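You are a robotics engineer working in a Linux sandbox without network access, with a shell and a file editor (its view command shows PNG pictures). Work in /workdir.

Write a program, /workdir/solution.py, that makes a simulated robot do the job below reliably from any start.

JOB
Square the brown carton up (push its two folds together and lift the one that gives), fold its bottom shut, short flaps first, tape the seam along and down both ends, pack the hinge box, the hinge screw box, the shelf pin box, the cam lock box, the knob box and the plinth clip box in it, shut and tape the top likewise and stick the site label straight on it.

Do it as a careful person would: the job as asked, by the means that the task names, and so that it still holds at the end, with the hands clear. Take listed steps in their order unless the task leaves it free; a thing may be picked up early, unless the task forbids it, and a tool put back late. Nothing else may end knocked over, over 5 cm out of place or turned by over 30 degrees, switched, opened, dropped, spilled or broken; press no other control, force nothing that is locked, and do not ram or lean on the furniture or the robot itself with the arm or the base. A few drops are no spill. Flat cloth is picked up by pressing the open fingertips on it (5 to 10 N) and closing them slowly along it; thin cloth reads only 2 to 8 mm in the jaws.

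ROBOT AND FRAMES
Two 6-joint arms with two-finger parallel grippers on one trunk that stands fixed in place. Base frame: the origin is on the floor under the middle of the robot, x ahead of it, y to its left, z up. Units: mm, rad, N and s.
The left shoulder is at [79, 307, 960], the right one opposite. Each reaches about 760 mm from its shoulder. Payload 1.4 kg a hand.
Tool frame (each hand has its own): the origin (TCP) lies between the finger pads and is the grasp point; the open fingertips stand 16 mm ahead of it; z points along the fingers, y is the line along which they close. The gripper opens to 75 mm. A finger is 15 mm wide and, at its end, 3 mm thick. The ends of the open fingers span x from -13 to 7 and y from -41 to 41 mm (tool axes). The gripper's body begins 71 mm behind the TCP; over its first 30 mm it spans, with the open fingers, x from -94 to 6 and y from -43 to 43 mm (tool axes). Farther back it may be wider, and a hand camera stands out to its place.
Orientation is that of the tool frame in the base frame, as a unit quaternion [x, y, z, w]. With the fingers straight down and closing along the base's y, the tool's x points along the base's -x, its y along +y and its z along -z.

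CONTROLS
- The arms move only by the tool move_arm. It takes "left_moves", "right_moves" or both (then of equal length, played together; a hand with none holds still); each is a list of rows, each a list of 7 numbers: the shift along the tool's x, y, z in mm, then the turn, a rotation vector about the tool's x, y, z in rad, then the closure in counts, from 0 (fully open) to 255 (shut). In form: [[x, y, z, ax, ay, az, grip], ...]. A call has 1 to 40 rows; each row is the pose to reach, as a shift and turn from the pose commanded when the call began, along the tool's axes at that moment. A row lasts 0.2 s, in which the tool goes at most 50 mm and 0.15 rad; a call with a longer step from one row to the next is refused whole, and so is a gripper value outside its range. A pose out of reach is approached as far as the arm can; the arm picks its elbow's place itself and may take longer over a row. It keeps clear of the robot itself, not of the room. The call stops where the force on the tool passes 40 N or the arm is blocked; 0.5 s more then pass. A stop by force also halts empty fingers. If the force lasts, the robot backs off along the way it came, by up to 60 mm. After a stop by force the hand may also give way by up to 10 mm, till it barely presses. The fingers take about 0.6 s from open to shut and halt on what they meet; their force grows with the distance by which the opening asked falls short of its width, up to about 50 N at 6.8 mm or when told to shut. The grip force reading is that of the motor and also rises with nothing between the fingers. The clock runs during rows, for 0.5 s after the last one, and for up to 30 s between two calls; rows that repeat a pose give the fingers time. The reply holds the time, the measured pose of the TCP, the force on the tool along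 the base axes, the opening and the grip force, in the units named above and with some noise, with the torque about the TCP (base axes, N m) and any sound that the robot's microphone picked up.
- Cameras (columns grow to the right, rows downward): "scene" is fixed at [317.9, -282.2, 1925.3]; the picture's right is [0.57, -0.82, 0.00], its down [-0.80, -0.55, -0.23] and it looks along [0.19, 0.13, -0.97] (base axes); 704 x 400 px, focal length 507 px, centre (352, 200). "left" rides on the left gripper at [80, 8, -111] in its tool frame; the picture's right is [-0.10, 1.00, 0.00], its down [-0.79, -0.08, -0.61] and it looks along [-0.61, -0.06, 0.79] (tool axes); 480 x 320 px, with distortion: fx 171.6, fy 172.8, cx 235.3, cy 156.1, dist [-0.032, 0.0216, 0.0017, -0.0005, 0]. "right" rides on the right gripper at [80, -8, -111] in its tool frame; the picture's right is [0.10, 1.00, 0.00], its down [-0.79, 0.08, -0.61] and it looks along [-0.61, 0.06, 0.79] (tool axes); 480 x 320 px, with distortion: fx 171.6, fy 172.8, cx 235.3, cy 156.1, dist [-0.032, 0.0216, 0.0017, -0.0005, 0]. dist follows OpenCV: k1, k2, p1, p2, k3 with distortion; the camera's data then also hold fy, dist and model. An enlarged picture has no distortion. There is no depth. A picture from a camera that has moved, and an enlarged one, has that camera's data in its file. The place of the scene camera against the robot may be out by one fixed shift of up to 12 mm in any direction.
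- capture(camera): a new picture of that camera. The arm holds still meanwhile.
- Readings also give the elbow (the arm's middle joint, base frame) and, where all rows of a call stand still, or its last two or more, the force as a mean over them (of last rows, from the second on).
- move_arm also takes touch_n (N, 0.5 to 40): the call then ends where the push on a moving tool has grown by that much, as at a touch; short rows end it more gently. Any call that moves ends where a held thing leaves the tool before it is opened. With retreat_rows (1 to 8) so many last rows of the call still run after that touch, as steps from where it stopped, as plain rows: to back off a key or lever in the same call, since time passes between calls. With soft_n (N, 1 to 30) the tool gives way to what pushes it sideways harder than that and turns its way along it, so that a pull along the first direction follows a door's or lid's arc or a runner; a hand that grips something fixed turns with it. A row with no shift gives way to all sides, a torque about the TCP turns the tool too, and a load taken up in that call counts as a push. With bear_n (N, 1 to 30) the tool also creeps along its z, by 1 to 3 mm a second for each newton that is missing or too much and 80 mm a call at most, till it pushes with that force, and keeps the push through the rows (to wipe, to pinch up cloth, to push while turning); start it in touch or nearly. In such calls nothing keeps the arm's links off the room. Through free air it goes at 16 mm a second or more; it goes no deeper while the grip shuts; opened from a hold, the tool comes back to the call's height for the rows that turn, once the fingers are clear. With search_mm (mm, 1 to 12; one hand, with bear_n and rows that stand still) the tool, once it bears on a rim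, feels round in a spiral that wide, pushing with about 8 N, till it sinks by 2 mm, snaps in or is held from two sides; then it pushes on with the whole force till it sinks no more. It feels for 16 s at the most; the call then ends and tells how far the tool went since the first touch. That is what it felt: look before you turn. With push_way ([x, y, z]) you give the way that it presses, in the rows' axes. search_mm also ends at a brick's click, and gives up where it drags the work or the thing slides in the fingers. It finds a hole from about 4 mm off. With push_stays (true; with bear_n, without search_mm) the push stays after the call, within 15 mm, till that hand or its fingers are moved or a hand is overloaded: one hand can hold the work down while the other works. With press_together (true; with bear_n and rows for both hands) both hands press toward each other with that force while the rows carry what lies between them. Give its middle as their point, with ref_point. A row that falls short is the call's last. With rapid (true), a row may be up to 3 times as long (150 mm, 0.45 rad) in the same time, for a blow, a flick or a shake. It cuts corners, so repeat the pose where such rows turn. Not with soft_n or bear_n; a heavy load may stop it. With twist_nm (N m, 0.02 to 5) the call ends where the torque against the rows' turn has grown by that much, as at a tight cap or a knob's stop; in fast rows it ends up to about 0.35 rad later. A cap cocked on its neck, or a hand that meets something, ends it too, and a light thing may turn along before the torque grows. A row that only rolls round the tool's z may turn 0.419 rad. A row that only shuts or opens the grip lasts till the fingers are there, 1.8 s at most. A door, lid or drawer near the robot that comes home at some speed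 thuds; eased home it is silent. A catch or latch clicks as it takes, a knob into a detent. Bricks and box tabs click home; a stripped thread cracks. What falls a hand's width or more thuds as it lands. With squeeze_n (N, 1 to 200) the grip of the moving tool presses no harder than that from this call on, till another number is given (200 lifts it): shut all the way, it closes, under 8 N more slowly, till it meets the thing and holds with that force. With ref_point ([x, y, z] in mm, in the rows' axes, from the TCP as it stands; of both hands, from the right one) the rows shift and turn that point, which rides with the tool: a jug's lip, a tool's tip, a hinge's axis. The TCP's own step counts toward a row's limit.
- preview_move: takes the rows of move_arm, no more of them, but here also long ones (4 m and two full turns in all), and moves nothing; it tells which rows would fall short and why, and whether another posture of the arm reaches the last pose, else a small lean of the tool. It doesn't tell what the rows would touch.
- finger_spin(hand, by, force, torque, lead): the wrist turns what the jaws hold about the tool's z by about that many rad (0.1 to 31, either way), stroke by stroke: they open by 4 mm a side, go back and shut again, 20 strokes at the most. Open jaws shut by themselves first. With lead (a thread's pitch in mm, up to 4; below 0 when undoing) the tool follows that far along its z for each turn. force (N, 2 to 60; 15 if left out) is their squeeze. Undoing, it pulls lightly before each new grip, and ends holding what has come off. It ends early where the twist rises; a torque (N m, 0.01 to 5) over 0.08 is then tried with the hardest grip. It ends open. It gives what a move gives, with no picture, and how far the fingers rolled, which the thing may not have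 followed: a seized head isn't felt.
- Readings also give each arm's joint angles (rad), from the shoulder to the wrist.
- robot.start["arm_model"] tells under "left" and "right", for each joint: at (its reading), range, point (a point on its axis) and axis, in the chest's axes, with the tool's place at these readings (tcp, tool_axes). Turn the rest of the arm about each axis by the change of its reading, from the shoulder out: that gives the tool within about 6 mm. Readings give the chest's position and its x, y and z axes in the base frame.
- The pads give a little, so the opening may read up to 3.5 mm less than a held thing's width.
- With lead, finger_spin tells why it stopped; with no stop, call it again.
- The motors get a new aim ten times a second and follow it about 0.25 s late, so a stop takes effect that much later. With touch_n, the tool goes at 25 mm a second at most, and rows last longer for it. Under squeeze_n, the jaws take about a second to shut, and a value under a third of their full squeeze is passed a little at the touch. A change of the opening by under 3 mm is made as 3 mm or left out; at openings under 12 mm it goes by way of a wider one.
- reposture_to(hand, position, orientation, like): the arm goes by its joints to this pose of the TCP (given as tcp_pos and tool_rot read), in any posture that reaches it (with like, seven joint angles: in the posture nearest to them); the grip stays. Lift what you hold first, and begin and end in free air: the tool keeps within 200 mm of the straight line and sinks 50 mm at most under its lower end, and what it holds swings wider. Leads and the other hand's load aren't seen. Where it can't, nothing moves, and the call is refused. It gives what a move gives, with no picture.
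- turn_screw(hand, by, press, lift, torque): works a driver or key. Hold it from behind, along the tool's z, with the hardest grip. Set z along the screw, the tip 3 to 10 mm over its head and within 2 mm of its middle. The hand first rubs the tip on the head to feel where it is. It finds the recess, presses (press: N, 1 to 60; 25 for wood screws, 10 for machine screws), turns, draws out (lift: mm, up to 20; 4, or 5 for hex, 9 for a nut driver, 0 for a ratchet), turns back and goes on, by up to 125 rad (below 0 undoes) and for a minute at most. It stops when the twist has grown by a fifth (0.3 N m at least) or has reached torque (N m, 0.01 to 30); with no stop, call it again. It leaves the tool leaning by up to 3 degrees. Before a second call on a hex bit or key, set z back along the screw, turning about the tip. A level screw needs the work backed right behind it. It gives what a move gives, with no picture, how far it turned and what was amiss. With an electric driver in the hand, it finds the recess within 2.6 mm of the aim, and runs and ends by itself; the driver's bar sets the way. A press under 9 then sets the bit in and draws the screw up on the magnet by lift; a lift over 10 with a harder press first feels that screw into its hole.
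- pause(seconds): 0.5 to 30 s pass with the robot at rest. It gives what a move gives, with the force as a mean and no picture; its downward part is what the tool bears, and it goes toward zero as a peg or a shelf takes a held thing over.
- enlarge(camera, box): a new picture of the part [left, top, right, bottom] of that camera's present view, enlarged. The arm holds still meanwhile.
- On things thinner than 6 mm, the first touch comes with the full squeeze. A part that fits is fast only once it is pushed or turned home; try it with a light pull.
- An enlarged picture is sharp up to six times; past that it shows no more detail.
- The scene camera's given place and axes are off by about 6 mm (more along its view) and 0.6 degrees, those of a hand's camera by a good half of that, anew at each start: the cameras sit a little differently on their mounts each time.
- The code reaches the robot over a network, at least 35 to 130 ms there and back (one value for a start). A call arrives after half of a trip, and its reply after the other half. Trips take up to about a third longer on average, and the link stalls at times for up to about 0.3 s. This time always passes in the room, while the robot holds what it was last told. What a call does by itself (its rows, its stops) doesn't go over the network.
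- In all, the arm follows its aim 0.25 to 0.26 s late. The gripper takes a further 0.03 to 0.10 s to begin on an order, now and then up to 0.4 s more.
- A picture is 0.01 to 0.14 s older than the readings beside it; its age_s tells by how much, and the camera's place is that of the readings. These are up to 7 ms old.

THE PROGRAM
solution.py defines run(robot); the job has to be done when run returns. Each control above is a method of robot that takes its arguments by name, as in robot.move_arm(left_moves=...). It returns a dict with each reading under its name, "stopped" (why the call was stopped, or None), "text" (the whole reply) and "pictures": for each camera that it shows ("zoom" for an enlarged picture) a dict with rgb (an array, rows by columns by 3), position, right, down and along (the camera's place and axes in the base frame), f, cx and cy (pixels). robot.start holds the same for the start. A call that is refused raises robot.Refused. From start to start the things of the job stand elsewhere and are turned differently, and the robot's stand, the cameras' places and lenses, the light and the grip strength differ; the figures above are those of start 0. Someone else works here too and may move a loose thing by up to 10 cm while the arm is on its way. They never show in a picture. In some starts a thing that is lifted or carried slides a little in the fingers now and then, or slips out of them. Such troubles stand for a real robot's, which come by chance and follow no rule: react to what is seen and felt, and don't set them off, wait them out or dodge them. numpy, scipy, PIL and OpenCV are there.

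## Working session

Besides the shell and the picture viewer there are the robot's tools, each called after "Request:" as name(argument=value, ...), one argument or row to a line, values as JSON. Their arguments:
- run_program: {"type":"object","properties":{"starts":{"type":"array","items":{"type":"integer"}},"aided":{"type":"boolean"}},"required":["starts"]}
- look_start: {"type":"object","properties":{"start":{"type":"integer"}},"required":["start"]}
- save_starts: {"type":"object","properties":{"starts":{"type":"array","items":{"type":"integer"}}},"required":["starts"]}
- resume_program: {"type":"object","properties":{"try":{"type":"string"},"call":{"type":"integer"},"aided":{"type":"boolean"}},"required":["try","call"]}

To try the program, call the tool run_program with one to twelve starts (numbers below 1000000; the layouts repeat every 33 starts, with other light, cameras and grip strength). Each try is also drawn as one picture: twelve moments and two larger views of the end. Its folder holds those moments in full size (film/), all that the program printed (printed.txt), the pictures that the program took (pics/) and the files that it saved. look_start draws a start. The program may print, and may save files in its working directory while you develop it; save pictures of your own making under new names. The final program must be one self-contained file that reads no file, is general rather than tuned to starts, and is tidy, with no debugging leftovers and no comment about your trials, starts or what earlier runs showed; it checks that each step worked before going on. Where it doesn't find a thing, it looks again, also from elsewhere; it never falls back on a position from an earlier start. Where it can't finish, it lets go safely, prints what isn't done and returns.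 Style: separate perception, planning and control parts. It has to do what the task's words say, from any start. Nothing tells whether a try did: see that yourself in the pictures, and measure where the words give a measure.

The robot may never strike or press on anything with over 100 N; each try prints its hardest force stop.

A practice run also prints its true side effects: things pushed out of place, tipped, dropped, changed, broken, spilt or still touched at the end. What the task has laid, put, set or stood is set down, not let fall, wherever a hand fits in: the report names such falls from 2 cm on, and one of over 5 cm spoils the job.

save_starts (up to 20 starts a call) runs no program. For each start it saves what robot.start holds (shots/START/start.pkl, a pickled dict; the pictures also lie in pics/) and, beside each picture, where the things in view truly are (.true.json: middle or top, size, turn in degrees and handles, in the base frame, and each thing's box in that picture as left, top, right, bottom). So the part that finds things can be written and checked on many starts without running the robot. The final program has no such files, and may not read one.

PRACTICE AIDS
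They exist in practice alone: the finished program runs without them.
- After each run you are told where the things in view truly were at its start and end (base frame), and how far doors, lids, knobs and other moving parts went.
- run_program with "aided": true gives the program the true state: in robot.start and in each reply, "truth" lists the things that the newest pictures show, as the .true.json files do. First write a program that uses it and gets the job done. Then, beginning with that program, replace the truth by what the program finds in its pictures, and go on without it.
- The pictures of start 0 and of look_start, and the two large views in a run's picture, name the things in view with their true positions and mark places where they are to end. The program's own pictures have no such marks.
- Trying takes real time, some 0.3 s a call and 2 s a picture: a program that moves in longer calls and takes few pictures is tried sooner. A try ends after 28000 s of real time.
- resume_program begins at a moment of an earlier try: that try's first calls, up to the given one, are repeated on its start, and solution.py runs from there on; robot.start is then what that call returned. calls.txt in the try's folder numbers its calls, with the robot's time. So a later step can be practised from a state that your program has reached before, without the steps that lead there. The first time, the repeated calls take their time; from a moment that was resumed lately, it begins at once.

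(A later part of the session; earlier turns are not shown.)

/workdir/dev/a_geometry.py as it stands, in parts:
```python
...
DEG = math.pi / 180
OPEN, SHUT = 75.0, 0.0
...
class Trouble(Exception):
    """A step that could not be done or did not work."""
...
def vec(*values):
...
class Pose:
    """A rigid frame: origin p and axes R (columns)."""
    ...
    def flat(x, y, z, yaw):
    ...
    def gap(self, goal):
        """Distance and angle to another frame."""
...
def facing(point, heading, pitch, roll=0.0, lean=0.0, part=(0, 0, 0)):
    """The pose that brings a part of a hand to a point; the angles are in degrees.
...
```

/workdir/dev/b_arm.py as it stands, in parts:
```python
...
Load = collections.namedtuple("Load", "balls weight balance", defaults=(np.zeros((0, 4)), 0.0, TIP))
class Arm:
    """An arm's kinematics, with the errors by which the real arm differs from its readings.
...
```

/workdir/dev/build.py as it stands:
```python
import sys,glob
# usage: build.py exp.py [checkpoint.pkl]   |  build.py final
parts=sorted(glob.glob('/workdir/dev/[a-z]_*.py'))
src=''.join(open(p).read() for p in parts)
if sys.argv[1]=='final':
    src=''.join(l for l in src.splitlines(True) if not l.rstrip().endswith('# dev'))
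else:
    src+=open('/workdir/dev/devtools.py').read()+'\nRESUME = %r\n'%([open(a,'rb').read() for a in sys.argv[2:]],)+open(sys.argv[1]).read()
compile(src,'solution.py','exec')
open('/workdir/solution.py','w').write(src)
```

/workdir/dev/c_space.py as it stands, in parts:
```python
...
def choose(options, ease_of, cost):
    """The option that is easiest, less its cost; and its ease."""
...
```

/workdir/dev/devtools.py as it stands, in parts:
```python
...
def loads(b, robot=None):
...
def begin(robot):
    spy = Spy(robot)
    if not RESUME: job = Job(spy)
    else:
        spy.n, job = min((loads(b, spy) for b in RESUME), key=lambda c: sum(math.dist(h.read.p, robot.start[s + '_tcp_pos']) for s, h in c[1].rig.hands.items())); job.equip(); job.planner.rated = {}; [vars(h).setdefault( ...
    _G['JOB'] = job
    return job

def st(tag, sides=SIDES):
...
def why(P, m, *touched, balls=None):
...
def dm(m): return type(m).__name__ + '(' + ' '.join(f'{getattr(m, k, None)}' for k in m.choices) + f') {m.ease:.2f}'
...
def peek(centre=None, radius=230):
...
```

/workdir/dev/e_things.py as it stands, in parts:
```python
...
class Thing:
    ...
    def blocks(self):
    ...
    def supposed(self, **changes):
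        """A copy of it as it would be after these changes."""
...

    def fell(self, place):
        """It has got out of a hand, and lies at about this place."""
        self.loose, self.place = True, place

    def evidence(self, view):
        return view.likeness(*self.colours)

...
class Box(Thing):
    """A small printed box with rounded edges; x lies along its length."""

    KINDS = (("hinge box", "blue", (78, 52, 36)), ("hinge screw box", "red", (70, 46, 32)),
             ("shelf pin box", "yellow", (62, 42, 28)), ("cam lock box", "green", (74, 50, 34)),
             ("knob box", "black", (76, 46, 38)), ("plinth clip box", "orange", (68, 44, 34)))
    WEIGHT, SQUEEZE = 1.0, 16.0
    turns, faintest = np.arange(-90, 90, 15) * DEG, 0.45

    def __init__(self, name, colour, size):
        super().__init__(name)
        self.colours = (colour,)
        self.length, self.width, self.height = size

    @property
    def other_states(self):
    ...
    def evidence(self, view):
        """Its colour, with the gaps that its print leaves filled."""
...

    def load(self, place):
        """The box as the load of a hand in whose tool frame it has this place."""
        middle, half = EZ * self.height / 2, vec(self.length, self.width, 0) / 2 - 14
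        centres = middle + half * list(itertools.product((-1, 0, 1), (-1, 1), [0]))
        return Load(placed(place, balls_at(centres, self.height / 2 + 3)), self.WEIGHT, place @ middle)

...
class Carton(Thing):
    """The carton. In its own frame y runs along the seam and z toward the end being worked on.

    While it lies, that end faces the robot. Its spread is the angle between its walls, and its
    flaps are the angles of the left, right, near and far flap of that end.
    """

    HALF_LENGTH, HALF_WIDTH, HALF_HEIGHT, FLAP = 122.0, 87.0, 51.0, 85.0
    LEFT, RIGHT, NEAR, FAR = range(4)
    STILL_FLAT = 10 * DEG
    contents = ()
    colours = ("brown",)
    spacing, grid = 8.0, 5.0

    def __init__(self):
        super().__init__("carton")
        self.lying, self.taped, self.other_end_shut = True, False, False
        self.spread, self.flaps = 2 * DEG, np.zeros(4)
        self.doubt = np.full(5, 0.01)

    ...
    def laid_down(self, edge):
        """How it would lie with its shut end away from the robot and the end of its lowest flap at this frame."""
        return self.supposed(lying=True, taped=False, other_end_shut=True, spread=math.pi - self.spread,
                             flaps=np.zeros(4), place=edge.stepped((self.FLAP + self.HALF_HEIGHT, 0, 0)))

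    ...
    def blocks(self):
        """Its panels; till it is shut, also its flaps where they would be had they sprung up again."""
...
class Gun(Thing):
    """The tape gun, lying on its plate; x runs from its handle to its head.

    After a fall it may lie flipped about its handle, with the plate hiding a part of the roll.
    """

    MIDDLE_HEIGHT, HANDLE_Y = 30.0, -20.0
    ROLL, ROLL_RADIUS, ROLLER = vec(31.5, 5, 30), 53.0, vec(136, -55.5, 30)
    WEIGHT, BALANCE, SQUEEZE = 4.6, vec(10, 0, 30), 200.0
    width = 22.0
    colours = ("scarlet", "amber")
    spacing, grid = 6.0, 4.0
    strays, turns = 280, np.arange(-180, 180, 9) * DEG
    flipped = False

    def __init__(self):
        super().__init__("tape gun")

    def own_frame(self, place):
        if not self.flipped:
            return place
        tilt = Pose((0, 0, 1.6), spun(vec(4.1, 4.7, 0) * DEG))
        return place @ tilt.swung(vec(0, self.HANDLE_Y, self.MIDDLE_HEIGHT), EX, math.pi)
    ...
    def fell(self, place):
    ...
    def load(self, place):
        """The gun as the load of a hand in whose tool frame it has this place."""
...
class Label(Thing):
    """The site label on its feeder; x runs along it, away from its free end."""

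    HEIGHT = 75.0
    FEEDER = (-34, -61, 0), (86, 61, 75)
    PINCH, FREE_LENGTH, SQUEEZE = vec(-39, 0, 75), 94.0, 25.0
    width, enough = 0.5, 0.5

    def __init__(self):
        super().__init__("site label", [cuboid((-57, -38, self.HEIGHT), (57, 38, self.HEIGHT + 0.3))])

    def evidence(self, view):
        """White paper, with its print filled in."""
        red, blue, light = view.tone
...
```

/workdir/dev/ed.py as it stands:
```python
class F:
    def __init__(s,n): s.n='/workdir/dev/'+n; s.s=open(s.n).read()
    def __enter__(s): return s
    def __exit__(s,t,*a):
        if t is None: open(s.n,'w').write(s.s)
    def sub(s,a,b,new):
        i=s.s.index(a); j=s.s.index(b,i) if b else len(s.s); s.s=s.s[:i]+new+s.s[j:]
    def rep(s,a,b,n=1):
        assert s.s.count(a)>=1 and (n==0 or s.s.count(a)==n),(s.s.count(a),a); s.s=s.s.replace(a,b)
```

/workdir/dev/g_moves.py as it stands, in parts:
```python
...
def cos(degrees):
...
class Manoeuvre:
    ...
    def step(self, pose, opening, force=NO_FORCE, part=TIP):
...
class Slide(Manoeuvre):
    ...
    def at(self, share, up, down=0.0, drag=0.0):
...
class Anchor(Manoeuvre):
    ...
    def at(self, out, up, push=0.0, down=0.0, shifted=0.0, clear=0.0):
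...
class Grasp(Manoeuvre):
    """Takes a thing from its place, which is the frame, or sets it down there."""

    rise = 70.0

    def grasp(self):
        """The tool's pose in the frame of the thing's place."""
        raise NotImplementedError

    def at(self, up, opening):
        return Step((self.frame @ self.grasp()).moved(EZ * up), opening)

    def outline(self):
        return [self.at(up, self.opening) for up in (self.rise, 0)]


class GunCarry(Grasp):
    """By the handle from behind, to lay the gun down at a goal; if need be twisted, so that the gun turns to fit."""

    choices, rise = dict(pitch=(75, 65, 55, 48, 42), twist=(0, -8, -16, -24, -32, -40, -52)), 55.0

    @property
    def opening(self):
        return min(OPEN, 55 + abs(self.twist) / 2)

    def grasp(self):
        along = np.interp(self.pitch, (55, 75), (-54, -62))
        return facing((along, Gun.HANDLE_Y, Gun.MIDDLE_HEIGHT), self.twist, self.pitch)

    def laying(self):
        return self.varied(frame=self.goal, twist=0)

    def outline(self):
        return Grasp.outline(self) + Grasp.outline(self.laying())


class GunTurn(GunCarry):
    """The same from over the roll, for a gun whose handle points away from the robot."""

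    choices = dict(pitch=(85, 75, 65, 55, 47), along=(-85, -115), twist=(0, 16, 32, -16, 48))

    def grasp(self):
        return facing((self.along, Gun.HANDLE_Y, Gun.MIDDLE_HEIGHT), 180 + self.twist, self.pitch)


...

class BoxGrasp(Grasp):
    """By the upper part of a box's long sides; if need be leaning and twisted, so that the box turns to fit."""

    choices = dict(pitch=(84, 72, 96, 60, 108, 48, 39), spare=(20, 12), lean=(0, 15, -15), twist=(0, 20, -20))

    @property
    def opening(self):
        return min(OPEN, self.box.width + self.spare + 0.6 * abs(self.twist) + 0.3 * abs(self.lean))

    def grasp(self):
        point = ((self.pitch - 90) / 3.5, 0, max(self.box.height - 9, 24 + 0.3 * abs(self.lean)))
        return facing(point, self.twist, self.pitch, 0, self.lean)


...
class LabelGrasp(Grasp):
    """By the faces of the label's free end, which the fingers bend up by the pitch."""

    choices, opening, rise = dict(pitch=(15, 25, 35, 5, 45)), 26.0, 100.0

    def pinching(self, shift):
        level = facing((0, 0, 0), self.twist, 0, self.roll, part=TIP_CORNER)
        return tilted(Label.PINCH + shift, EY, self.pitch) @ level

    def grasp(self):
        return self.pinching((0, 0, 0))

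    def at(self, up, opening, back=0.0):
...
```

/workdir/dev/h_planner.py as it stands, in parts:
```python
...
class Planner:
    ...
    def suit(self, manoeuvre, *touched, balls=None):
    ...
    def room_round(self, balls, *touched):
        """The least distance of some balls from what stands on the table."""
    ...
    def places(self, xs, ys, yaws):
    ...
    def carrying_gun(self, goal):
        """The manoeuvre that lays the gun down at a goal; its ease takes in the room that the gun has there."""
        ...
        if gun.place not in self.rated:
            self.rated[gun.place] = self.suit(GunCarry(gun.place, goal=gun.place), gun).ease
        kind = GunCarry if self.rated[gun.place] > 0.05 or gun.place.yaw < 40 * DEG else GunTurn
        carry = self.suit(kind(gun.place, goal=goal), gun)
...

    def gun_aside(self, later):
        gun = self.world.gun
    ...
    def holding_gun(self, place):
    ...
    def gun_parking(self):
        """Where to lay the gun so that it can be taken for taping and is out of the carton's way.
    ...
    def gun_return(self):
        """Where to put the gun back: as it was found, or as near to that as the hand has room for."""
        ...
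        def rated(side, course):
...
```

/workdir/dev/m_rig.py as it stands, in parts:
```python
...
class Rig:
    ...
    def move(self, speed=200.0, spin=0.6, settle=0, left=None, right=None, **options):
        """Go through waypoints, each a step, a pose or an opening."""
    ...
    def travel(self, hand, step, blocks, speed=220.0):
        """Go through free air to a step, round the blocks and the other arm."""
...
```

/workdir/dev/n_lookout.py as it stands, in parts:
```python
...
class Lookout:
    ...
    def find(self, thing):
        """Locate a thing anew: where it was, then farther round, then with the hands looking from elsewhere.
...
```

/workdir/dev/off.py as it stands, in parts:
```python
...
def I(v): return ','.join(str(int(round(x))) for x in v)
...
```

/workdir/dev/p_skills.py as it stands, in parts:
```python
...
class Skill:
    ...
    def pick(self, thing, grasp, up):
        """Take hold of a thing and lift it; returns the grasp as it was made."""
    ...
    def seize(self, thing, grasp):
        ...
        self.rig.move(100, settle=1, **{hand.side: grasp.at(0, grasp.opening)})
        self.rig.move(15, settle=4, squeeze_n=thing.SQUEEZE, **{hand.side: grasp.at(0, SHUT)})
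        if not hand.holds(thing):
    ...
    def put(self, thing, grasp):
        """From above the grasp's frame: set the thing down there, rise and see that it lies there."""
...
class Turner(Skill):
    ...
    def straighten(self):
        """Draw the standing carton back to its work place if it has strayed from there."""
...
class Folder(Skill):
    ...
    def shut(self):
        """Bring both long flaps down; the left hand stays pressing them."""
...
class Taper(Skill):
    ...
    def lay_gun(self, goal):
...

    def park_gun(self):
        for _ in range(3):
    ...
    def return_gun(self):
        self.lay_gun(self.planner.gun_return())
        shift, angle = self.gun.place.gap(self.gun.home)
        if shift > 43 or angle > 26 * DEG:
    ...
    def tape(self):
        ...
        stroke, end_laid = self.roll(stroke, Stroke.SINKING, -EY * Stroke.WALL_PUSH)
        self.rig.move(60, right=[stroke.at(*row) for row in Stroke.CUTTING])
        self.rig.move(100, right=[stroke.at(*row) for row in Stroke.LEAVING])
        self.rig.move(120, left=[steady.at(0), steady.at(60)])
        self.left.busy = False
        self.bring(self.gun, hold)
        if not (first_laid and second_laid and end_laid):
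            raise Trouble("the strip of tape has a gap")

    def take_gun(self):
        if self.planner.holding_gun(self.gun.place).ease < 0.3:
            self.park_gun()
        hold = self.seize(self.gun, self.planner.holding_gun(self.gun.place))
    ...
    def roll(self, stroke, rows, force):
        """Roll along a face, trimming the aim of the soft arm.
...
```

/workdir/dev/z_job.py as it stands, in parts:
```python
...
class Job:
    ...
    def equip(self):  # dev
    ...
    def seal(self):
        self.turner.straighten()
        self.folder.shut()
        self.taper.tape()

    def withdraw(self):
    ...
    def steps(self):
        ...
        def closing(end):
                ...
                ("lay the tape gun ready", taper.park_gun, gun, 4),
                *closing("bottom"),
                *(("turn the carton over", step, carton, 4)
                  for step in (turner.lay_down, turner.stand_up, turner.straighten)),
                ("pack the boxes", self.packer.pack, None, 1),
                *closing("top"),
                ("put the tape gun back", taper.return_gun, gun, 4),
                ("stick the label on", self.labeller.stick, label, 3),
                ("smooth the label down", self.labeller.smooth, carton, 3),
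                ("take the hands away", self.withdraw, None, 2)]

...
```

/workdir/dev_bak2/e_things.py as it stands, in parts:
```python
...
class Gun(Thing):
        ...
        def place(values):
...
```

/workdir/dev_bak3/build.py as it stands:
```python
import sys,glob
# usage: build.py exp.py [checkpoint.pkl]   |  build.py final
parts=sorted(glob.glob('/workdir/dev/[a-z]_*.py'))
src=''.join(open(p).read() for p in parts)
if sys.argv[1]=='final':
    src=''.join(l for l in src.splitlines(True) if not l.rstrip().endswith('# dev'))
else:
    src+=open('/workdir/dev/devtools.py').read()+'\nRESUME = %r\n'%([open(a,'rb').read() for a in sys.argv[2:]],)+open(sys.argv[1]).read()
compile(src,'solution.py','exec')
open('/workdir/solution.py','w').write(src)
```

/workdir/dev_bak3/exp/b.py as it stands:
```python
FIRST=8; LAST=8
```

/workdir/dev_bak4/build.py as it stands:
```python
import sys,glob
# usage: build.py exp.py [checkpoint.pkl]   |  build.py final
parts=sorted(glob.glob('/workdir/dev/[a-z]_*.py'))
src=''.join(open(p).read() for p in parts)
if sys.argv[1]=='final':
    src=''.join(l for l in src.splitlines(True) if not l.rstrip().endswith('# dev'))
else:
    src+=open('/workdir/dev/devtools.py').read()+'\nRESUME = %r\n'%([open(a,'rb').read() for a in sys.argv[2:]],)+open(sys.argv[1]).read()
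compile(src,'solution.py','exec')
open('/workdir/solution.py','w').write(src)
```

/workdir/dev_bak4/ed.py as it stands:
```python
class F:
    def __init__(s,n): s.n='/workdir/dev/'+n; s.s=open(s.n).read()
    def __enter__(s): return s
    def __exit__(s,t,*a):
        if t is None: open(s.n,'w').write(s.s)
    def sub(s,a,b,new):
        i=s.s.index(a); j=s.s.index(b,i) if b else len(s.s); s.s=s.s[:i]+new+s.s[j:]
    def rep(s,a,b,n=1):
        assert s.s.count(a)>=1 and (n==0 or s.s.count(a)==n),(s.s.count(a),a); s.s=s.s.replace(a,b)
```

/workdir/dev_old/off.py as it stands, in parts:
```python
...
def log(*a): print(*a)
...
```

```bash
cd /workdir/dev; export OMP_NUM_THREADS=1; python3 - <<'E'
exec(open('/workdir/dev/ed.py').read())
with F('e_things.py') as f:
    f.sub('''    def evidence(self, view):
        """Its colours; when it lies flipped''','''    def load(self, place):
        """The gun as''','''    def fell(self, place):
        super().fell(place)
        self.fallen = True
        self.other_states = [self.supposed(flipped=not self.flipped)]

''')
    f.rep('''    strays, turns = 280, np.arange(-180, 180, 9) * DEG
    flipped = False
''','''    strays, turns = 330, np.arange(-180, 180, 9) * DEG
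    fallen, flipped = False, False
''')
    f.rep('''    After a fall it may lie flipped about its handle, with the plate hiding a part of the roll.
''','''    After a fall it may lie flipped about its handle, a little aslant on the hub of its roll.
''')
    f.rep('''        self.lying, self.taped, self.other_end_shut = True, False, False
''','''        self.lying, self.taped, self.sealed, self.other_end_shut = True, False, False, False
''')
    f.rep('''        return self.supposed(lying=True, taped=False, other_end_shut=True, spread=math.pi - self.spread,
                             flaps''','''        return self.supposed(lying=True, taped=False, sealed=False, other_end_shut=True, spread=math.pi - self.spread,
                             flaps''')
    f.rep('''    flaps are the angles of the left, right, near and far flap of that end.
''','''    flaps are the angles of the left, right, near and far flap of that end. That end is taped
    once tape holds its long flaps, and sealed once a whole strip lies on it.
''')
with F('g_moves.py') as f:
    f.rep('''class BoxGrasp(Grasp):''','''class GunFlip(Grasp):
    """By the handle's end and lightly, so that a flipped gun swings down as the hand rises."""

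    choices = dict(pitch=(75, 60, 45, 35), twist=(0, 20, -20, 40, -40), heading=(0, 180))
    opening, rise, height, squeeze = 66.0, 55.0, 22.0, 14.0

    def grasp(self):
        return facing((-134, Gun.HANDLE_Y, self.height), self.heading + self.twist, self.pitch)


class GunLaying(GunFlip):
    """Lays the hanging gun down with its head trailing; a turn of the hand first swings the head that way."""

    choices, twist, height = {}, 0, Gun.MIDDLE_HEIGHT + 2

    @property
    def pitch(self):
        return 58 - 17 * cos(self.heading)

    def swinging(self):
        rows = ((110, 325, 80 - self.pitch), (110, 325, self.pitch), (10, 275, self.pitch), (-70, 205, self.pitch),
                (-120, 120, self.pitch))
        return [self.step(facing((x, Gun.HANDLE_Y, z), self.heading, pitch), SHUT) for x, z, pitch in rows]

    def outline(self):
        return super().outline() + self.swinging()


class BoxGrasp(Grasp):''')
    f.rep('''    rise = 70.0

    def grasp(self):
        """The tool's pose''','''    rise, squeeze = 70.0, 200.0

    def grasp(self):
        """The tool's pose''')
    f.rep('''lean=(0, 15, -15), twist=(0, 20, -20))
''','''lean=(0, 15, -15), twist=(0, 20, -20))
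    squeeze = 16.0
''')
    f.rep('''    choices, opening, rise = dict(pitch=(15, 25, 35, 5, 45)), 26.0, 100.0
''','''    choices = dict(pitch=(15, 25, 35, 5, 45))
    opening, rise, squeeze = 26.0, 100.0, 25.0
''')
with F('e_things.py') as f:
    f.rep('    WEIGHT, SQUEEZE = 1.0, 16.0\n','    WEIGHT = 1.0\n')
    f.rep('WEIGHT, BALANCE, SQUEEZE = 4.6, vec(10, 0, 30), 200.0','WEIGHT, BALANCE = 4.6, vec(10, 0, 30)')
    f.rep('PINCH, FREE_LENGTH, SQUEEZE = vec(-39, 0, 75), 94.0, 25.0','PINCH, FREE_LENGTH = vec(-39, 0, 75), 94.0')
with F('h_planner.py') as f:
    f.rep('''    def gun_aside(self, later):''','''    def flipping_gun(self):
        """How to take the flipped gun, and how to lay it down the other way round."""
        gun = self.world.gun
        grasp = self.suit(GunFlip(gun.place), gun)
        heading = 180 - grasp.heading

        def laying(goal):
            return self.suit(GunLaying(goal, heading=heading), gun)

        def ease_of(goal):
            return min(laying(goal).ease, self.room_round(gun.load(goal).balls, gun) / 50)

        goals = self.places((380, 420, 460), (-530, -570, -610), (heading + vec(-25, -40, -55)) * DEG)
        return grasp, laying(choose(goals, ease_of, lambda goal: math.dist(goal.p[:2], (420, -570)) / 400)[0])

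    def gun_aside(self, later):''')
with F('p_skills.py') as f:
    f.rep('squeeze_n=thing.SQUEEZE','squeeze_n=grasp.squeeze')
    f.sub('''    def park_gun(self):''','''        shift, angle = self.gun.place.gap(self.gun.home)''','''    def flip_gun(self):
        grasp, laying = self.planner.flipping_gun()
        log('plan', dm(laying), I(laying.frame.p), laying.frame.yaw / DEG)  # dev
        self.pick(self.gun, grasp, grasp.rise)
        self.right.load = Load(weight=Gun.WEIGHT)
        self.rig.travel(self.right, laying.swinging()[0], self.world.blocks(), 120)
        st('hanging'); peek(self.right.at.p - (0, 0, 200), 330)  # dev
        self.rig.move(120, right=laying.swinging())
        self.gun.fell(laying.frame)
        self.put(self.gun, laying)
        if self.gun.flipped:
            raise Trouble("the tape gun did not turn over")

    def park_gun(self):
        if self.gun.flipped:
            self.flip_gun()
        for _ in range(3):
            if place := self.planner.gun_parking():
                self.lay_gun(place)
            if not place or self.planner.holding_gun(self.gun.place).ease > 0.3:
                break
        self.gun.fallen = False

    def retrieve_gun(self):
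        if self.gun.fallen:
            self.eyes.find(self.gun)
            self.park_gun()

    def return_gun(self):
        self.retrieve_gun()
        self.lay_gun(self.planner.gun_return())
''')
    f.rep('''Stroke.CUTTING])
''','''Stroke.CUTTING])
        self.carton.sealed = first_laid and second_laid and end_laid
''')
    f.rep('''        if not (first_laid and second_laid and end_laid):
''','''        if not self.carton.sealed:
''')
    f.rep('''    def take_gun(self):
''','''    def take_gun(self):
        self.retrieve_gun()
''')
with F('z_job.py') as f:
    f.rep('''        self.turner.straighten()
        self.folder.shut()
        self.taper.tape()
''','''        if not self.world.carton.sealed:
            self.turner.straighten()
            self.folder.shut()
            self.taper.tape()
''')
    f.rep('''                *closing("bottom"),
''','''                *closing("bottom"),
                ("lay the tape gun ready", taper.retrieve_gun, gun, 4),
''')
    f.rep('''                ("put the tape gun back", taper.return_gun, gun, 4),
''','')
    f.rep('''                ("take the hands away"''','''                ("put the tape gun back", taper.return_gun, gun, 4),
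                ("take the hands away"''')
E
cat > /tmp/t4.py <<'E'
exec(open('/workdir/dev/off.py').read())
n,job=loads(open('/workdir/runs/091_start43/cp_09.pkl','rb').read()); job.equip(); P=job.planner; g=job.world.gun; g.flipped=True
for x,y,a in ((466,-628,162),(544,-800,10),(480,-820,-19),(420,-600,45),(420,-600,90),(420,-600,-90),(450,-650,-135),(500,-550,0),(600,-600,60),(350,-700,120)):
    g.place=Pose.flat(x,y,job.world.height,a*DEG); t=time.time(); gr,l=P.flipping_gun()
    print((x,y,a),dm(gr),why(P,gr,g),'|',dm(l),I(l.frame.p),round(l.frame.yaw/DEG),why(P,l,g),round(time.time()-t,1))
E
python3 /tmp/t4.py
```

```text
(466, -628, 162) GunFlip(45 0 180) 1.00 step1 ball0 table 7mm | GunLaying() 1.00 420,-570,741 -25 step1 joints -53,20,156,-42,21,-19 0.0
(544, -800, 10) GunFlip(45 -40 0) 0.43 step0 joints -61,73,33,33,21,-23 | GunLaying() 0.86 380,-530,741 155 step3 joints -36,1,83,81,3,-11 0.1
(480, -820, -19) GunFlip(60 0 0) 0.96 step1 ball0 table 6mm | GunLaying() 0.86 380,-530,741 155 step3 joints -36,1,83,81,3,-11 0.1
(420, -600, 45) GunFlip(75 0 0) 0.90 step1 ball0 table 5mm | GunLaying() 0.86 380,-530,741 155 step3 joints -36,1,83,81,3,-11 0.1
(420, -600, 90) GunFlip(45 0 180) 1.00 step1 ball0 table 7mm | GunLaying() 1.00 420,-570,741 -25 step1 joints -53,20,156,-42,21,-19 0.0
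(420, -600, -90) GunFlip(45 -40 180) 0.54 step1 ball25 carton 6mm | GunLaying() 1.00 420,-570,741 -25 step1 joints -53,20,156,-42,21,-19 0.0
(450, -650, -135) GunFlip(60 0 180) 0.96 step1 ball0 table 6mm | GunLaying() 1.00 420,-570,741 -25 step1 joints -53,20,156,-42,21,-19 0.0
(500, -550, 0) GunFlip(75 0 0) 0.90 step1 ball0 table 5mm | GunLaying() 0.86 380,-530,741 155 step3 joints -36,1,83,81,3,-11 0.1
(600, -600, 60) GunFlip(35 40 180) -0.02 step1 ball29 table -0mm | GunLaying() 1.00 420,-570,741 -25 step1 joints -53,20,156,-42,21,-19 0.0
(350, -700, 120) GunFlip(45 0 180) 1.00 step1 ball0 table 7mm | GunLaying() 1.00 420,-570,741 -25 step1 joints -53,20,156,-42,21,-19 0.0
```

```bash
cd /workdir/dev; python3 - <<'E'
exec(open('/workdir/dev/ed.py').read())
with F('devtools.py') as f:
    f.rep("job.planner.rated = {};","job.planner.rated = {}; vars(job.world.carton).setdefault('sealed', False);")
E
python3 build.py exp/b.py ../runs/091_start43/cp_08.pkl
```

```text
(no output)
```

Request:
resume_program(
  try="091_start43",
  call=166,
  aided=true,
)

```text
start 43: the program ran to its end; ended at 427 s after 85 calls; force stops 0; side effects: site carton back bottom is still touched; site carton front bottom is still touched; picture: runs/094_start43/film.png
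truly, at the start (base frame, mm): brown carton middle [495.0, -270.0, 742.0], turned -90.0 degrees; hinge box middle [407.0, 81.0, 758.0], turned -171.0 degrees; brown carton inside top [450.0, -270.0, 828.0], turned -90.0 degrees; hinge screw box middle [382.0, -9.0, 756.0], turned -92.0 degrees; shelf pin box middle [344.0, -81.0, 754.0], turned -53.0 degrees; cam lock box middle [517.0, 96.0, 757.0], turned -120.0 degrees; knob box middle [492.0, -9.0, 759.0], turned -92.0 degrees; plinth clip box middle [492.0, -88.0, 757.0], turned -89.0 degrees; site label middle [615.0, -25.0, 815.0], turned -90.0 degrees; brown carton left bottom flap middle [405.0, -235.0, 749.0], turned to 0.0 degrees (shut 90.0, open 0.0); brown carton front bottom flap middle [401.0, -270.0, 742.0], turned to 0.0 degrees (shut 90.0, open 0.0); brown carton left wall middle [495.0, -235.0, 749.0], turned to 2.0 degrees (shut 90.0, open 0.0); brown carton back bottom flap middle [401.0, -440.0, 752.0], turned to 0.0 degrees (shut 90.0, open 0.0); brown carton back wall middle [495.0, -440.0, 752.0], turned to 178.0 degrees (shut 90.0, open 0.0); brown carton left top flap middle [585.0, -235.0, 749.0], turned to 0.0 degrees (shut 90.0, open 0.0); brown carton front top flap middle [589.0, -270.0, 742.0], turned to 0.0 degrees (shut 90.0, open 0.0)
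truly, at the end (base frame, mm): brown carton middle [371.0, -320.0, 876.0], turned -67.0 degrees; hinge box middle [407.0, 81.0, 758.0], turned -171.0 degrees; brown carton inside top [451.0, -286.0, 921.0], turned -67.0 degrees; hinge screw box middle [382.0, -9.0, 756.0], turned -92.0 degrees; shelf pin box middle [344.0, -81.0, 754.0], turned -53.0 degrees; cam lock box middle [517.0, 96.0, 757.0], turned -120.0 degrees; knob box middle [492.0, -9.0, 759.0], turned -92.0 degrees; plinth clip box middle [492.0, -88.0, 757.0], turned -89.0 degrees; site label middle [615.0, -25.0, 815.0], turned -90.0 degrees; brown carton left bottom flap middle [420.0, -217.0, 923.0], turned to 90.1 degrees (shut 90.0, open 0.0); brown carton front bottom flap middle [411.0, -303.0, 927.0], turned to 90.3 degrees (shut 90.0, open 0.0); brown carton back bottom flap middle [494.0, -275.0, 927.0], turned to 90.3 degrees (shut 90.0, open 0.0); brown carton left wall middle [405.0, -176.0, 876.0], turned to 87.7 degrees (shut 90.0, open 0.0); brown carton back wall middle [533.0, -258.0, 876.0], turned to 92.3 degrees (shut 90.0, open 0.0); brown carton right bottom flap middle [484.0, -360.0, 923.0], turned to 90.7 degrees (shut 90.0, open 0.0); brown carton left top flap middle [405.0, -177.0, 787.0], turned to 0.2 degrees (shut 90.0, open 0.0)
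truly, parts that move: brown carton left bottom flap turns from 90 (shut) to 0 (open) degrees: 0 at the start, 0 to 90.1 on the way, 90.1 at the end; brown carton front bottom flap turns from 90 (shut) to 0 (open) degrees: 0 at the start, -1.4 to 90.3 on the way, 90.3 at the end; brown carton left wall turns from 90 (shut) to 0 (open) degrees: 2 at the start, 2 to 87.9 on the way, 87.7 at the end; brown carton back bottom flap turns from 90 (shut) to 0 (open) degrees: 0 at the start, 0 to 90.3 on the way, 90.3 at the end; brown carton back wall turns from 90 (shut) to 0 (open) degrees: 178 at the start, 92.1 to 178 on the way, 92.3 at the end; brown carton left top flap turns from 90 (shut) to 0 (open) degrees: 0 at the start, 0 to 0.2 on the way, 0.2 at the end; brown carton front top flap turns from 90 (shut) to 0 (open) degrees: 0 at the start, 0 to 0 on the way, 0 at the end; brown carton right bottom flap turns from 90 (shut) to 0 (open) degrees: 90.8 at the start, 90.7 to 90.8 on the way, 90.7 at the end
Trying again, since the hands have no room to work on the tape gun.
Trying again, since the hands have no room to work on the tape gun.
Trying again, since the hands have no room to work on the tape gun.
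```

```bash
cd /workdir; grep -vE "truth|pressed|flat" runs/094_start43/log.txt | cut -c1-170 | tail -40; python3 montage.py /tmp/m.png 2 1 runs/094_start43/drop_*.jpg
```

```text
plan Clasp(78 90 -68) 1.00 NearFlap(1) 1.00
[171]  saw carton by sr [0.37, 0.77] at 450,-312/23 moved 1,0/0.8 spread 88 flaps 87,92,-1,40
[178]  saw carton by srl [0.38, 0.8] at 450,-310/23 moved 0,2/0.3 spread 89 flaps 87,93,71,40
[180] clasp | l tip 391,-235,940 lag 17,-21,102 push -1,0,-9 g3.1 | r tip 483,-371,949 lag 12,4,28 push 1,0,-9 g74.8
[186]  saw carton by srl [0.4, 0.84] at 450,-310/24 moved 0,0/0.4 spread 88 flaps 90,90,89,89
   sprung 0.00 0.18
   press [ -2.3  52.7 -10.7]
plan GunHold(105) 1.00
[197]  saw tape gun by srl [0.42, 0.84] at 411,-612/35 moved 0,0/0.0
   held [0.2 2.7] -1.07 1.00 roller [ 0.2  2.7 -3.4]
[201] lifted | r tip 389,-651,823 lag -10,-2,-23 push 0,0,1 g21.8
DROP True 0.52 449,-548,222 70 29
[212]  saw tape gun by srl [-0.2, 0.0, np.float64(30.0)] at 459,-563/70 moved 0,0/0.0
[212]  saw tape gun by srl [-0.2, 0.0, np.float64(30.0)] at 459,-563/70 moved 0,0/0.0
[215]  saw tape gun by srl [0.51, 0.7] at 632,-558/60 moved 173,5/-9.7
[215]  saw tape gun by srl [0.44, 0.65, np.float64(4.3)] at 656,-475/-52 moved 197,88/-121.5
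[220]  saw tape gun by srl [0.49, 0.57] at 630,-556/60 moved 171,7/-10.0
[220]  saw tape gun by srl [0.45, 0.37] at 696,-533/-134 moved 236,30/-204.1
[224]  saw tape gun by srl [0.5, 0.75] at 631,-557/60 moved 172,6/-9.7
[224]  saw tape gun by srl [0.45, 0.49] at 596,-556/84 moved 137,7/14.2
[227]  saw tape gun by srl [0.52, 0.88] at 630,-557/60 moved 0,0/-0.1
plan GunHold(105) -5.77
TROUBLE 227 the hands have no room to work on the tape gun
[233]  saw tape gun by srl [0.52, 0.85] at 631,-557/60 moved 0,0/-0.0
plan GunHold(105) -5.77
TROUBLE 233 the hands have no room to work on the tape gun
[239]  saw tape gun by srl [0.52, 0.89] at 631,-557/60 moved 0,0/0.1
plan GunHold(105) -5.77
TROUBLE 239 the hands have no room to work on the tape gun
[245]  saw tape gun by srl [0.52, 0.9] at 631,-557/60 moved 0,0/-0.1
plan GunHold(105) -5.77
TROUBLE 245 the hands have no room to work on the tape gun
GAVE UP the hands have no room to work on the tape gun
```

View /tmp/m.png

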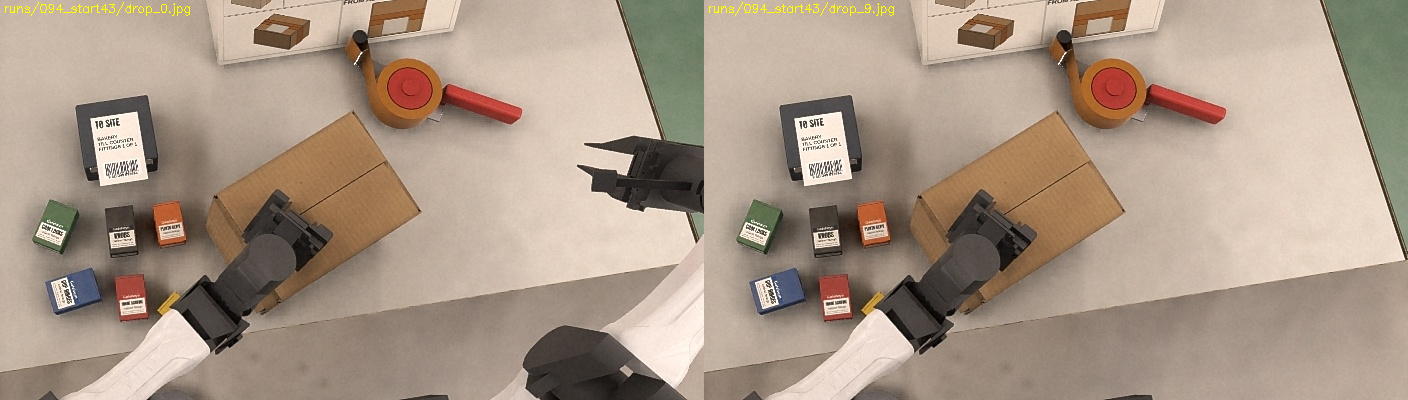

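```bash
cd /workdir/dev; export OMP_NUM_THREADS=1; cat > /tmp/t4.py <<'E'
exec(open('/workdir/dev/off.py').read())
n,job=loads(open('/workdir/runs/091_start43/cp_09.pkl','rb').read()); job.equip(); P=job.planner; g=job.world.gun
goal=Pose.flat(440,-590,741,45*DEG)
g.place=Pose.flat(631,-557,741,60*DEG)
for p in (55,48,42,35):
  for tw in (-40,-52,-65):
    m=P.suit(GunCarry(g.place,goal=goal,pitch=p,twist=tw),g); print(dm(m),why(P,m,g))
m=P.suit(GunCarry(g.place,goal=g.place),g); print(dm(m),why(P,m,g))
print(P.arms['right'].__dict__.keys()); print(Arm.__dict__.get('RANGES'),[k for k in Arm.__dict__])
E
python3 /tmp/t4.py; sed -n 10,60p b_arm.py
```

```text
GunCarry(55 -40) -5.77 step0 joints None
GunCarry(55 -52) -5.77 step0 joints None
GunCarry(55 -65) -5.77 step0 joints None
GunCarry(48 -40) -5.77 step0 joints None
GunCarry(48 -52) -5.77 step0 joints None
GunCarry(48 -65) 0.05 step0 joints -32,74,29,39,18,-21
GunCarry(42 -40) -5.77 step0 joints None
GunCarry(42 -52) 0.44 step0 joints -35,73,33,35,30,-32
GunCarry(42 -65) 0.78 step2 joints -55,67,41,82,47,-104
GunCarry(35 -40) -1.48 step0 aim
GunCarry(35 -52) 0.12 step2 joints -57,73,33,90,53,-110
GunCarry(35 -65) 0.12 step2 joints -57,73,33,90,53,-110
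GunCarry(75 0) -5.77 step0 joints None
dict_keys(['side', 'base', 'errors', 'offsets'])
None ['__module__', '__firstlineno__', '__doc__', 'SHOULDER_OUT', 'UPPER_ARM', 'FOREARM', 'FOREARM_RISE', 'WRIST_LINK', 'LINKS', 'AXES', 'WRIST_TO_TCP', 'TOOL', 'LOW', 'HIGH', 'USUAL', 'STIFFNESS', 'SAG', 'PLAY', 'ERROR_SPREAD', '__init__', 'set_errors', 'joints', 'room', 'chain', 'lines', 'real_chain', 'real', 'reading', 'camera', 'levers', 'burden', 'aim', 'push', '__static_attributes__', '__dict__', '__weakref__']
class Arm:
    """An arm's kinematics, with the errors by which the real arm differs from its readings.

    The joints are swing, shoulder, elbow, pitch, yaw and roll. The errors are a small turn and
    shift of each joint's frame and of the camera's seat; the joints also sag and have some play.
    """

    SHOULDER_OUT, UPPER_ARM, FOREARM, FOREARM_RISE, WRIST_LINK = 20.0, 264.0, 245.0, 60.0, 74.0
    LINKS = np.array([(0, 0, 0), (SHOULDER_OUT, 0, 0), (0, 0, UPPER_ARM), (FOREARM, 0, FOREARM_RISE),
                      (WRIST_LINK, 0, 0), (0, 0, 0)])
    AXES = np.array([EZ, EY, EY, EY, EZ, EX])
    WRIST_TO_TCP = vec(44.0, 0.0, 166.3)
    TOOL = Pose.aimed((0, 0, 0), EX, -EZ).stepped(WRIST_TO_TCP)
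    LOW = vec(-2.58, -1.535, 0.035, -1.535, -1.535, -2.059)
    HIGH = vec(2.58, 2.059, 3.054, 1.535, 1.535, 2.059)
    USUAL = vec(0.0, 0.2, 1.9, 0.4, 0.0, 0.0)
    STIFFNESS = vec(80, 80, 80, 10, 10, 10) * 1000.0
    SAG, PLAY = vec(0, 0.3, 0, 1.1, 0, 0) * DEG / 300, vec(0, 0.1, 0.25, 0.2, 0.25, 0.15) * DEG
    ERROR_SPREAD = np.ravel(np.repeat((DEG, 1), 3) * np.array([
        (0.3, 0.7, 0.5, 7, 3, 2), (0.1, 0.4, 0.1, 0.5, 0.5, 3), (0.1, 0.3, 0.1, 0.5, 0.5, 1),
        (0.1, 2.0, 0.1, 1.5, 0.5, 0.5), (0.2, 0.6, 2.0, 1.5, 0.5, 0.5), (2.5, 0.3, 0.8, 3, 0.5, 0.5),
        (0.25, 0.25, 0.25, 3, 2.5, 2.5)]))

    def __init__(self, side):
        self.side = side
        self.base = vec(60, 300 if side == "left" else -300, 960)
        self.errors = np.zeros(len(self.ERROR_SPREAD))
        self.offsets = np.zeros(6)

    def set_errors(self, errors):
        self.errors = errors
        self.offsets = self.joints(self.real_chain(self.USUAL)[1]) - self.USUAL

    def joints(self, tool):
        """The joint angles of the ideal arm for a tool pose; None if it is too far."""
        wrist = tool @ -self.WRIST_TO_TCP - self.base
        swing = math.atan2(wrist[1], wrist[0])
        c, s = math.cos(swing), math.sin(swing)
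        local = np.array([[c, s, 0], [-s, c, 0], [0, 0, 1]]) @ tool.R
        yaw = math.asin(max(-1.0, min(1.0, local[1, 2])))
        pitch = math.atan2(-local[2, 2], local[0, 2])
        up = vec(math.sin(pitch), 0, math.cos(pitch))
        roll = math.atan2(up @ local[:, 1], -up @ local[:, 0])
        out = math.hypot(wrist[0], wrist[1]) - self.SHOULDER_OUT - self.WRIST_LINK * math.cos(pitch)
        high = wrist[2] + self.WRIST_LINK * math.sin(pitch)
        fore, reach = math.hypot(self.FOREARM, self.FOREARM_RISE), math.hypot(out, high)
        cos_bend = (reach ** 2 - self.UPPER_ARM ** 2 - fore ** 2) / (2 * self.UPPER_ARM * fore)
        if abs(cos_bend) >= 1:
            return None
        bend = math.acos(cos_bend)
        shoulder = math.atan2(out, high) - math.atan2(fore * math.sin(bend), self.UPPER_ARM + fore * cos_bend)
```

```bash
cd /workdir/dev; export OMP_NUM_THREADS=1; cat > /tmp/t5.py <<'E'
exec(open('/workdir/dev/off.py').read())
from multiprocessing import Pool
def one(k):
    n,job=loads(open('/workdir/runs/091_start43/cp_09.pkl','rb').read()); job.equip(); P=job.planner; g=job.world.gun; P.rated={}
    rng=np.random.default_rng(k)
    while 1:
        g.flipped=rng.random()<0.5
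        g.place=Pose.flat(rng.normal(500,80),rng.normal(-640,100),741,rng.normal(45,70)*DEG)
        if P.room_round(g.load(g.place).balls,g)>0 and g.place.p[1]>-850 and g.place.p[0]>330: break
    s=f'{I(g.place.p[:2])}/{g.place.yaw/DEG:.0f}{"F"*int(g.flipped)}'; t=time.time()
    if g.flipped:
        gr,l=P.flipping_gun()
        if min(gr.ease,l.ease)<0: return False,s+' noflip '+dm(gr)+why(P,gr,g)
        g.flipped=False; g.place=l.frame
    for _ in range(3):
        place=P.gun_parking()
        if place:
            c=P.carrying_gun(place); s+=' '+dm(c)
            if c.ease<0: return False,s
            g.place=place
        if not place or P.holding_gun(g.place).ease>0.3: break
    return P.holding_gun(g.place).ease>0,s+f' {time.time()-t:.0f}s'
with Pool(os.cpu_count()) as p: R=p.map(one,range(60))
print(sum(r[0] for r in R),len(R))
for r in R:
    if not r[0] or '-v' in sys.argv: print(r[1])
E
time python3 /tmp/t5.py
```

```text
41 60
483,-842/29F noflip GunFlip(75 0 0) -5.77step0 joints None
608,-575/150 2s
519,-806/91 2s
584,-566/96F noflip GunFlip(35 40 180) -0.02step1 ball29 table -0mm
422,-797/-160 2s
621,-819/163 2s
517,-646/-117 2s
527,-756/32F noflip GunFlip(75 0 0) -5.77step0 joints None
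559,-737/30F noflip GunFlip(35 -40 0) -0.02step1 ball29 table -0mm
560,-643/91F noflip GunFlip(75 0 0) -5.77step0 joints None
500,-782/41F noflip GunFlip(75 0 0) -5.77step0 joints None
463,-771/91 2s
511,-613/106F noflip GunFlip(35 0 180) -0.02step1 ball29 table -0mm
508,-607/125F noflip GunFlip(35 0 180) -0.02step1 ball29 table -0mm
597,-667/96 2s
508,-830/-91 2s
608,-621/143F noflip GunFlip(75 0 0) -5.77step0 joints None
611,-616/-61F noflip GunFlip(75 40 0) -0.26step0 ball29 carton -3mm
604,-697/49F noflip GunFlip(75 0 0) -5.77step0 joints None
real	0m34.054s
user	1m4.331s
sys	0m0.081s
```

```bash
cd /workdir/dev; export OMP_NUM_THREADS=1; python3 - <<'E'
exec(open('/workdir/dev/ed.py').read())
with F('g_moves.py') as f:
    f.rep('''    choices, rise = dict(pitch=(75, 65, 55, 48, 42), twist=(0, -8, -16, -24, -32, -40, -52)), 55.0
''','''    choices = dict(pitch=(75, 65, 55, 48, 42), twist=(0, -8, -16, -24, -32, -40, -52, 25, 50))
    rise, goal = 55.0, None
''')
    f.rep('''        return Grasp.outline(self) + Grasp.outline(self.laying())
''','''        return Grasp.outline(self) + (Grasp.outline(self.laying()) if self.goal else [])
''')
    f.rep('along=(-85, -115), twist=(0, 16, 32, -16, 48))','along=(-85, -115), twist=(0, 16, 32, -16, 52, -40))')
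    f.rep('dict(pitch=(75, 60, 45, 35), twist=(0, 20, -20, 40, -40), heading=(0, 180))','dict(pitch=(75, 60, 48, 39), twist=(0, 25, -25, 50, -50), heading=(0, 180))')
    f.rep('opening, rise, height, squeeze = 66.0, 55.0, 22.0, 14.0','opening, rise, height, squeeze = OPEN, 55.0, 22.0, 14.0')
with F('h_planner.py') as f:
    f.rep('self.suit(GunCarry(gun.place, goal=gun.place), gun).ease','self.suit(GunCarry(gun.place), gun).ease')
    f.rep('if self.rated[gun.place] > 0.05 or gun.place.yaw < 40 * DEG else','if self.rated[gun.place] > 0.05 or abs(gun.place.yaw) < 40 * DEG else')
E
python3 /tmp/t5.py
```

```text
50 60
483,-842/29F noflip GunFlip(75 0 0) -5.77step0 joints None
608,-575/150 2s
519,-806/91 2s
621,-819/163 3s
560,-643/91F noflip GunFlip(75 0 0) -5.77step0 joints None
500,-782/41F noflip GunFlip(75 0 0) -5.77step0 joints None
463,-771/91 2s
597,-667/96 2s
608,-621/143F noflip GunFlip(75 0 0) -5.77step0 joints None
604,-697/49F noflip GunFlip(75 0 0) -5.77step0 joints None
```

```bash
cd /workdir/dev; python3 build.py exp/b.py ../runs/091_start43/cp_08.pkl
```

```text
(no output)
```

Request:
resume_program(
  try="091_start43",
  call=166,
  aided=true,
)

```text
start 43: the program ran to its end; ended at 426 s after 81 calls; force stops 0; side effects: site carton back bottom is still touched; site carton front bottom is still touched; picture: runs/095_start43/film.png
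truly, at the start (base frame, mm): brown carton middle [495.0, -270.0, 742.0], turned -90.0 degrees; hinge box middle [407.0, 81.0, 758.0], turned -171.0 degrees; brown carton inside top [450.0, -270.0, 828.0], turned -90.0 degrees; hinge screw box middle [382.0, -9.0, 756.0], turned -92.0 degrees; shelf pin box middle [344.0, -81.0, 754.0], turned -53.0 degrees; cam lock box middle [517.0, 96.0, 757.0], turned -120.0 degrees; knob box middle [492.0, -9.0, 759.0], turned -92.0 degrees; plinth clip box middle [492.0, -88.0, 757.0], turned -89.0 degrees; site label middle [615.0, -25.0, 815.0], turned -90.0 degrees; brown carton left bottom flap middle [405.0, -235.0, 749.0], turned to 0.0 degrees (shut 90.0, open 0.0); brown carton front bottom flap middle [401.0, -270.0, 742.0], turned to 0.0 degrees (shut 90.0, open 0.0); brown carton left wall middle [495.0, -235.0, 749.0], turned to 2.0 degrees (shut 90.0, open 0.0); brown carton back bottom flap middle [401.0, -440.0, 752.0], turned to 0.0 degrees (shut 90.0, open 0.0); brown carton back wall middle [495.0, -440.0, 752.0], turned to 178.0 degrees (shut 90.0, open 0.0); brown carton left top flap middle [585.0, -235.0, 749.0], turned to 0.0 degrees (shut 90.0, open 0.0); brown carton front top flap middle [589.0, -270.0, 742.0], turned to 0.0 degrees (shut 90.0, open 0.0)
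truly, at the end (base frame, mm): brown carton middle [372.0, -324.0, 876.0], turned -66.0 degrees; hinge box middle [407.0, 81.0, 758.0], turned -171.0 degrees; brown carton inside top [451.0, -288.0, 921.0], turned -66.0 degrees; hinge screw box middle [382.0, -9.0, 756.0], turned -92.0 degrees; shelf pin box middle [344.0, -81.0, 754.0], turned -53.0 degrees; cam lock box middle [517.0, 96.0, 757.0], turned -120.0 degrees; knob box middle [492.0, -9.0, 759.0], turned -92.0 degrees; plinth clip box middle [492.0, -88.0, 757.0], turned -89.0 degrees; site label middle [615.0, -25.0, 815.0], turned -90.0 degrees; brown carton left bottom flap middle [418.0, -220.0, 923.0], turned to 90.2 degrees (shut 90.0, open 0.0); brown carton front bottom flap middle [411.0, -306.0, 927.0], turned to 90.3 degrees (shut 90.0, open 0.0); brown carton back bottom flap middle [493.0, -276.0, 927.0], turned to 90.3 degrees (shut 90.0, open 0.0); brown carton left wall middle [402.0, -180.0, 876.0], turned to 87.7 degrees (shut 90.0, open 0.0); brown carton back wall middle [532.0, -258.0, 876.0], turned to 92.3 degrees (shut 90.0, open 0.0); brown carton right bottom flap middle [486.0, -362.0, 923.0], turned to 90.7 degrees (shut 90.0, open 0.0); brown carton left top flap middle [402.0, -180.0, 787.0], turned to 0.1 degrees (shut 90.0, open 0.0)
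truly, parts that move: brown carton left bottom flap turns from 90 (shut) to 0 (open) degrees: 0 at the start, 0 to 90.2 on the way, 90.2 at the end; brown carton front bottom flap turns from 90 (shut) to 0 (open) degrees: 0 at the start, -1.4 to 90.3 on the way, 90.3 at the end; brown carton left wall turns from 90 (shut) to 0 (open) degrees: 2 at the start, 2 to 87.9 on the way, 87.7 at the end; brown carton back bottom flap turns from 90 (shut) to 0 (open) degrees: 0 at the start, 0 to 90.3 on the way, 90.3 at the end; brown carton back wall turns from 90 (shut) to 0 (open) degrees: 178 at the start, 92.1 to 178 on the way, 92.3 at the end; brown carton left top flap turns from 90 (shut) to 0 (open) degrees: 0 at the start, 0 to 0.1 on the way, 0.1 at the end; brown carton front top flap turns from 90 (shut) to 0 (open) degrees: 0 at the start, 0 to 0 on the way, 0 at the end; brown carton right bottom flap turns from 90 (shut) to 0 (open) degrees: 90.8 at the start, 90.7 to 90.8 on the way, 90.7 at the end
Trying again, since the hands have no room to work on the tape gun.
Trying again, since the hands have no room to work on the tape gun.
Trying again, since the hands have no room to work on the tape gun.
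```

```bash
cd /workdir; grep -vE "truth|pressed|flat|held|lifted|carton|30.0\)" runs/095_start43/log.txt | cut -c1-150 | tail -70; python3 montage.py /tmp/m.png 3 0.8 runs/095_start43/drop_*.jpg $(ls runs/095_start43/peek_*.jpg | tail -n +3)
```

```text
plan Clasp(78 90 -68) 1.00 NearFlap(1) 1.00
[180] clasp | l tip 392,-235,941 lag 18,-21,102 push -1,1,-9 g3.1 | r tip 483,-372,949 lag 12,3,28 push 1,1,-9 g74.8
   sprung 0.00 0.21
   press [ -2.5  53.6 -10.4]
plan GunHold(105) 1.00
[197]  saw tape gun by srl [0.41, 0.85] at 411,-613/35 moved 0,-1/-0.1
DROP True 0.52 449,-548,224 70 29
[215]  saw tape gun by srl [0.49, 0.67] at 657,-569/74 moved 199,-6/4.6
[215]  saw tape gun by srl [0.45, 0.51] at 715,-529/-119 moved 256,34/-188.6
[220]  saw tape gun by srl [0.46, 0.66] at 655,-567/73 moved 197,-4/3.6
[220]  saw tape gun by srl [0.45, 0.42] at 713,-528/-120 moved 255,35/-190.1
[223]  saw tape gun by srl [0.5, 0.85] at 656,-567/74 moved 0,0/0.2
plan GunHold(105) -5.77
TROUBLE 223 the hands have no room to work on the tape gun
[229]  saw tape gun by srl [0.5, 0.86] at 655,-568/74 moved 0,-1/-0.1
plan GunHold(105) -5.77
TROUBLE 229 the hands have no room to work on the tape gun
[235]  saw tape gun by srl [0.5, 0.88] at 655,-568/74 moved 0,0/0.1
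plan GunHold(105) -5.77
TROUBLE 235 the hands have no room to work on the tape gun
[241]  saw tape gun by srl [0.5, 0.88] at 655,-568/74 moved 0,0/-0.1
plan GunHold(105) -5.77
TROUBLE 241 the hands have no room to work on the tape gun
GAVE UP the hands have no room to work on the tape gun
```

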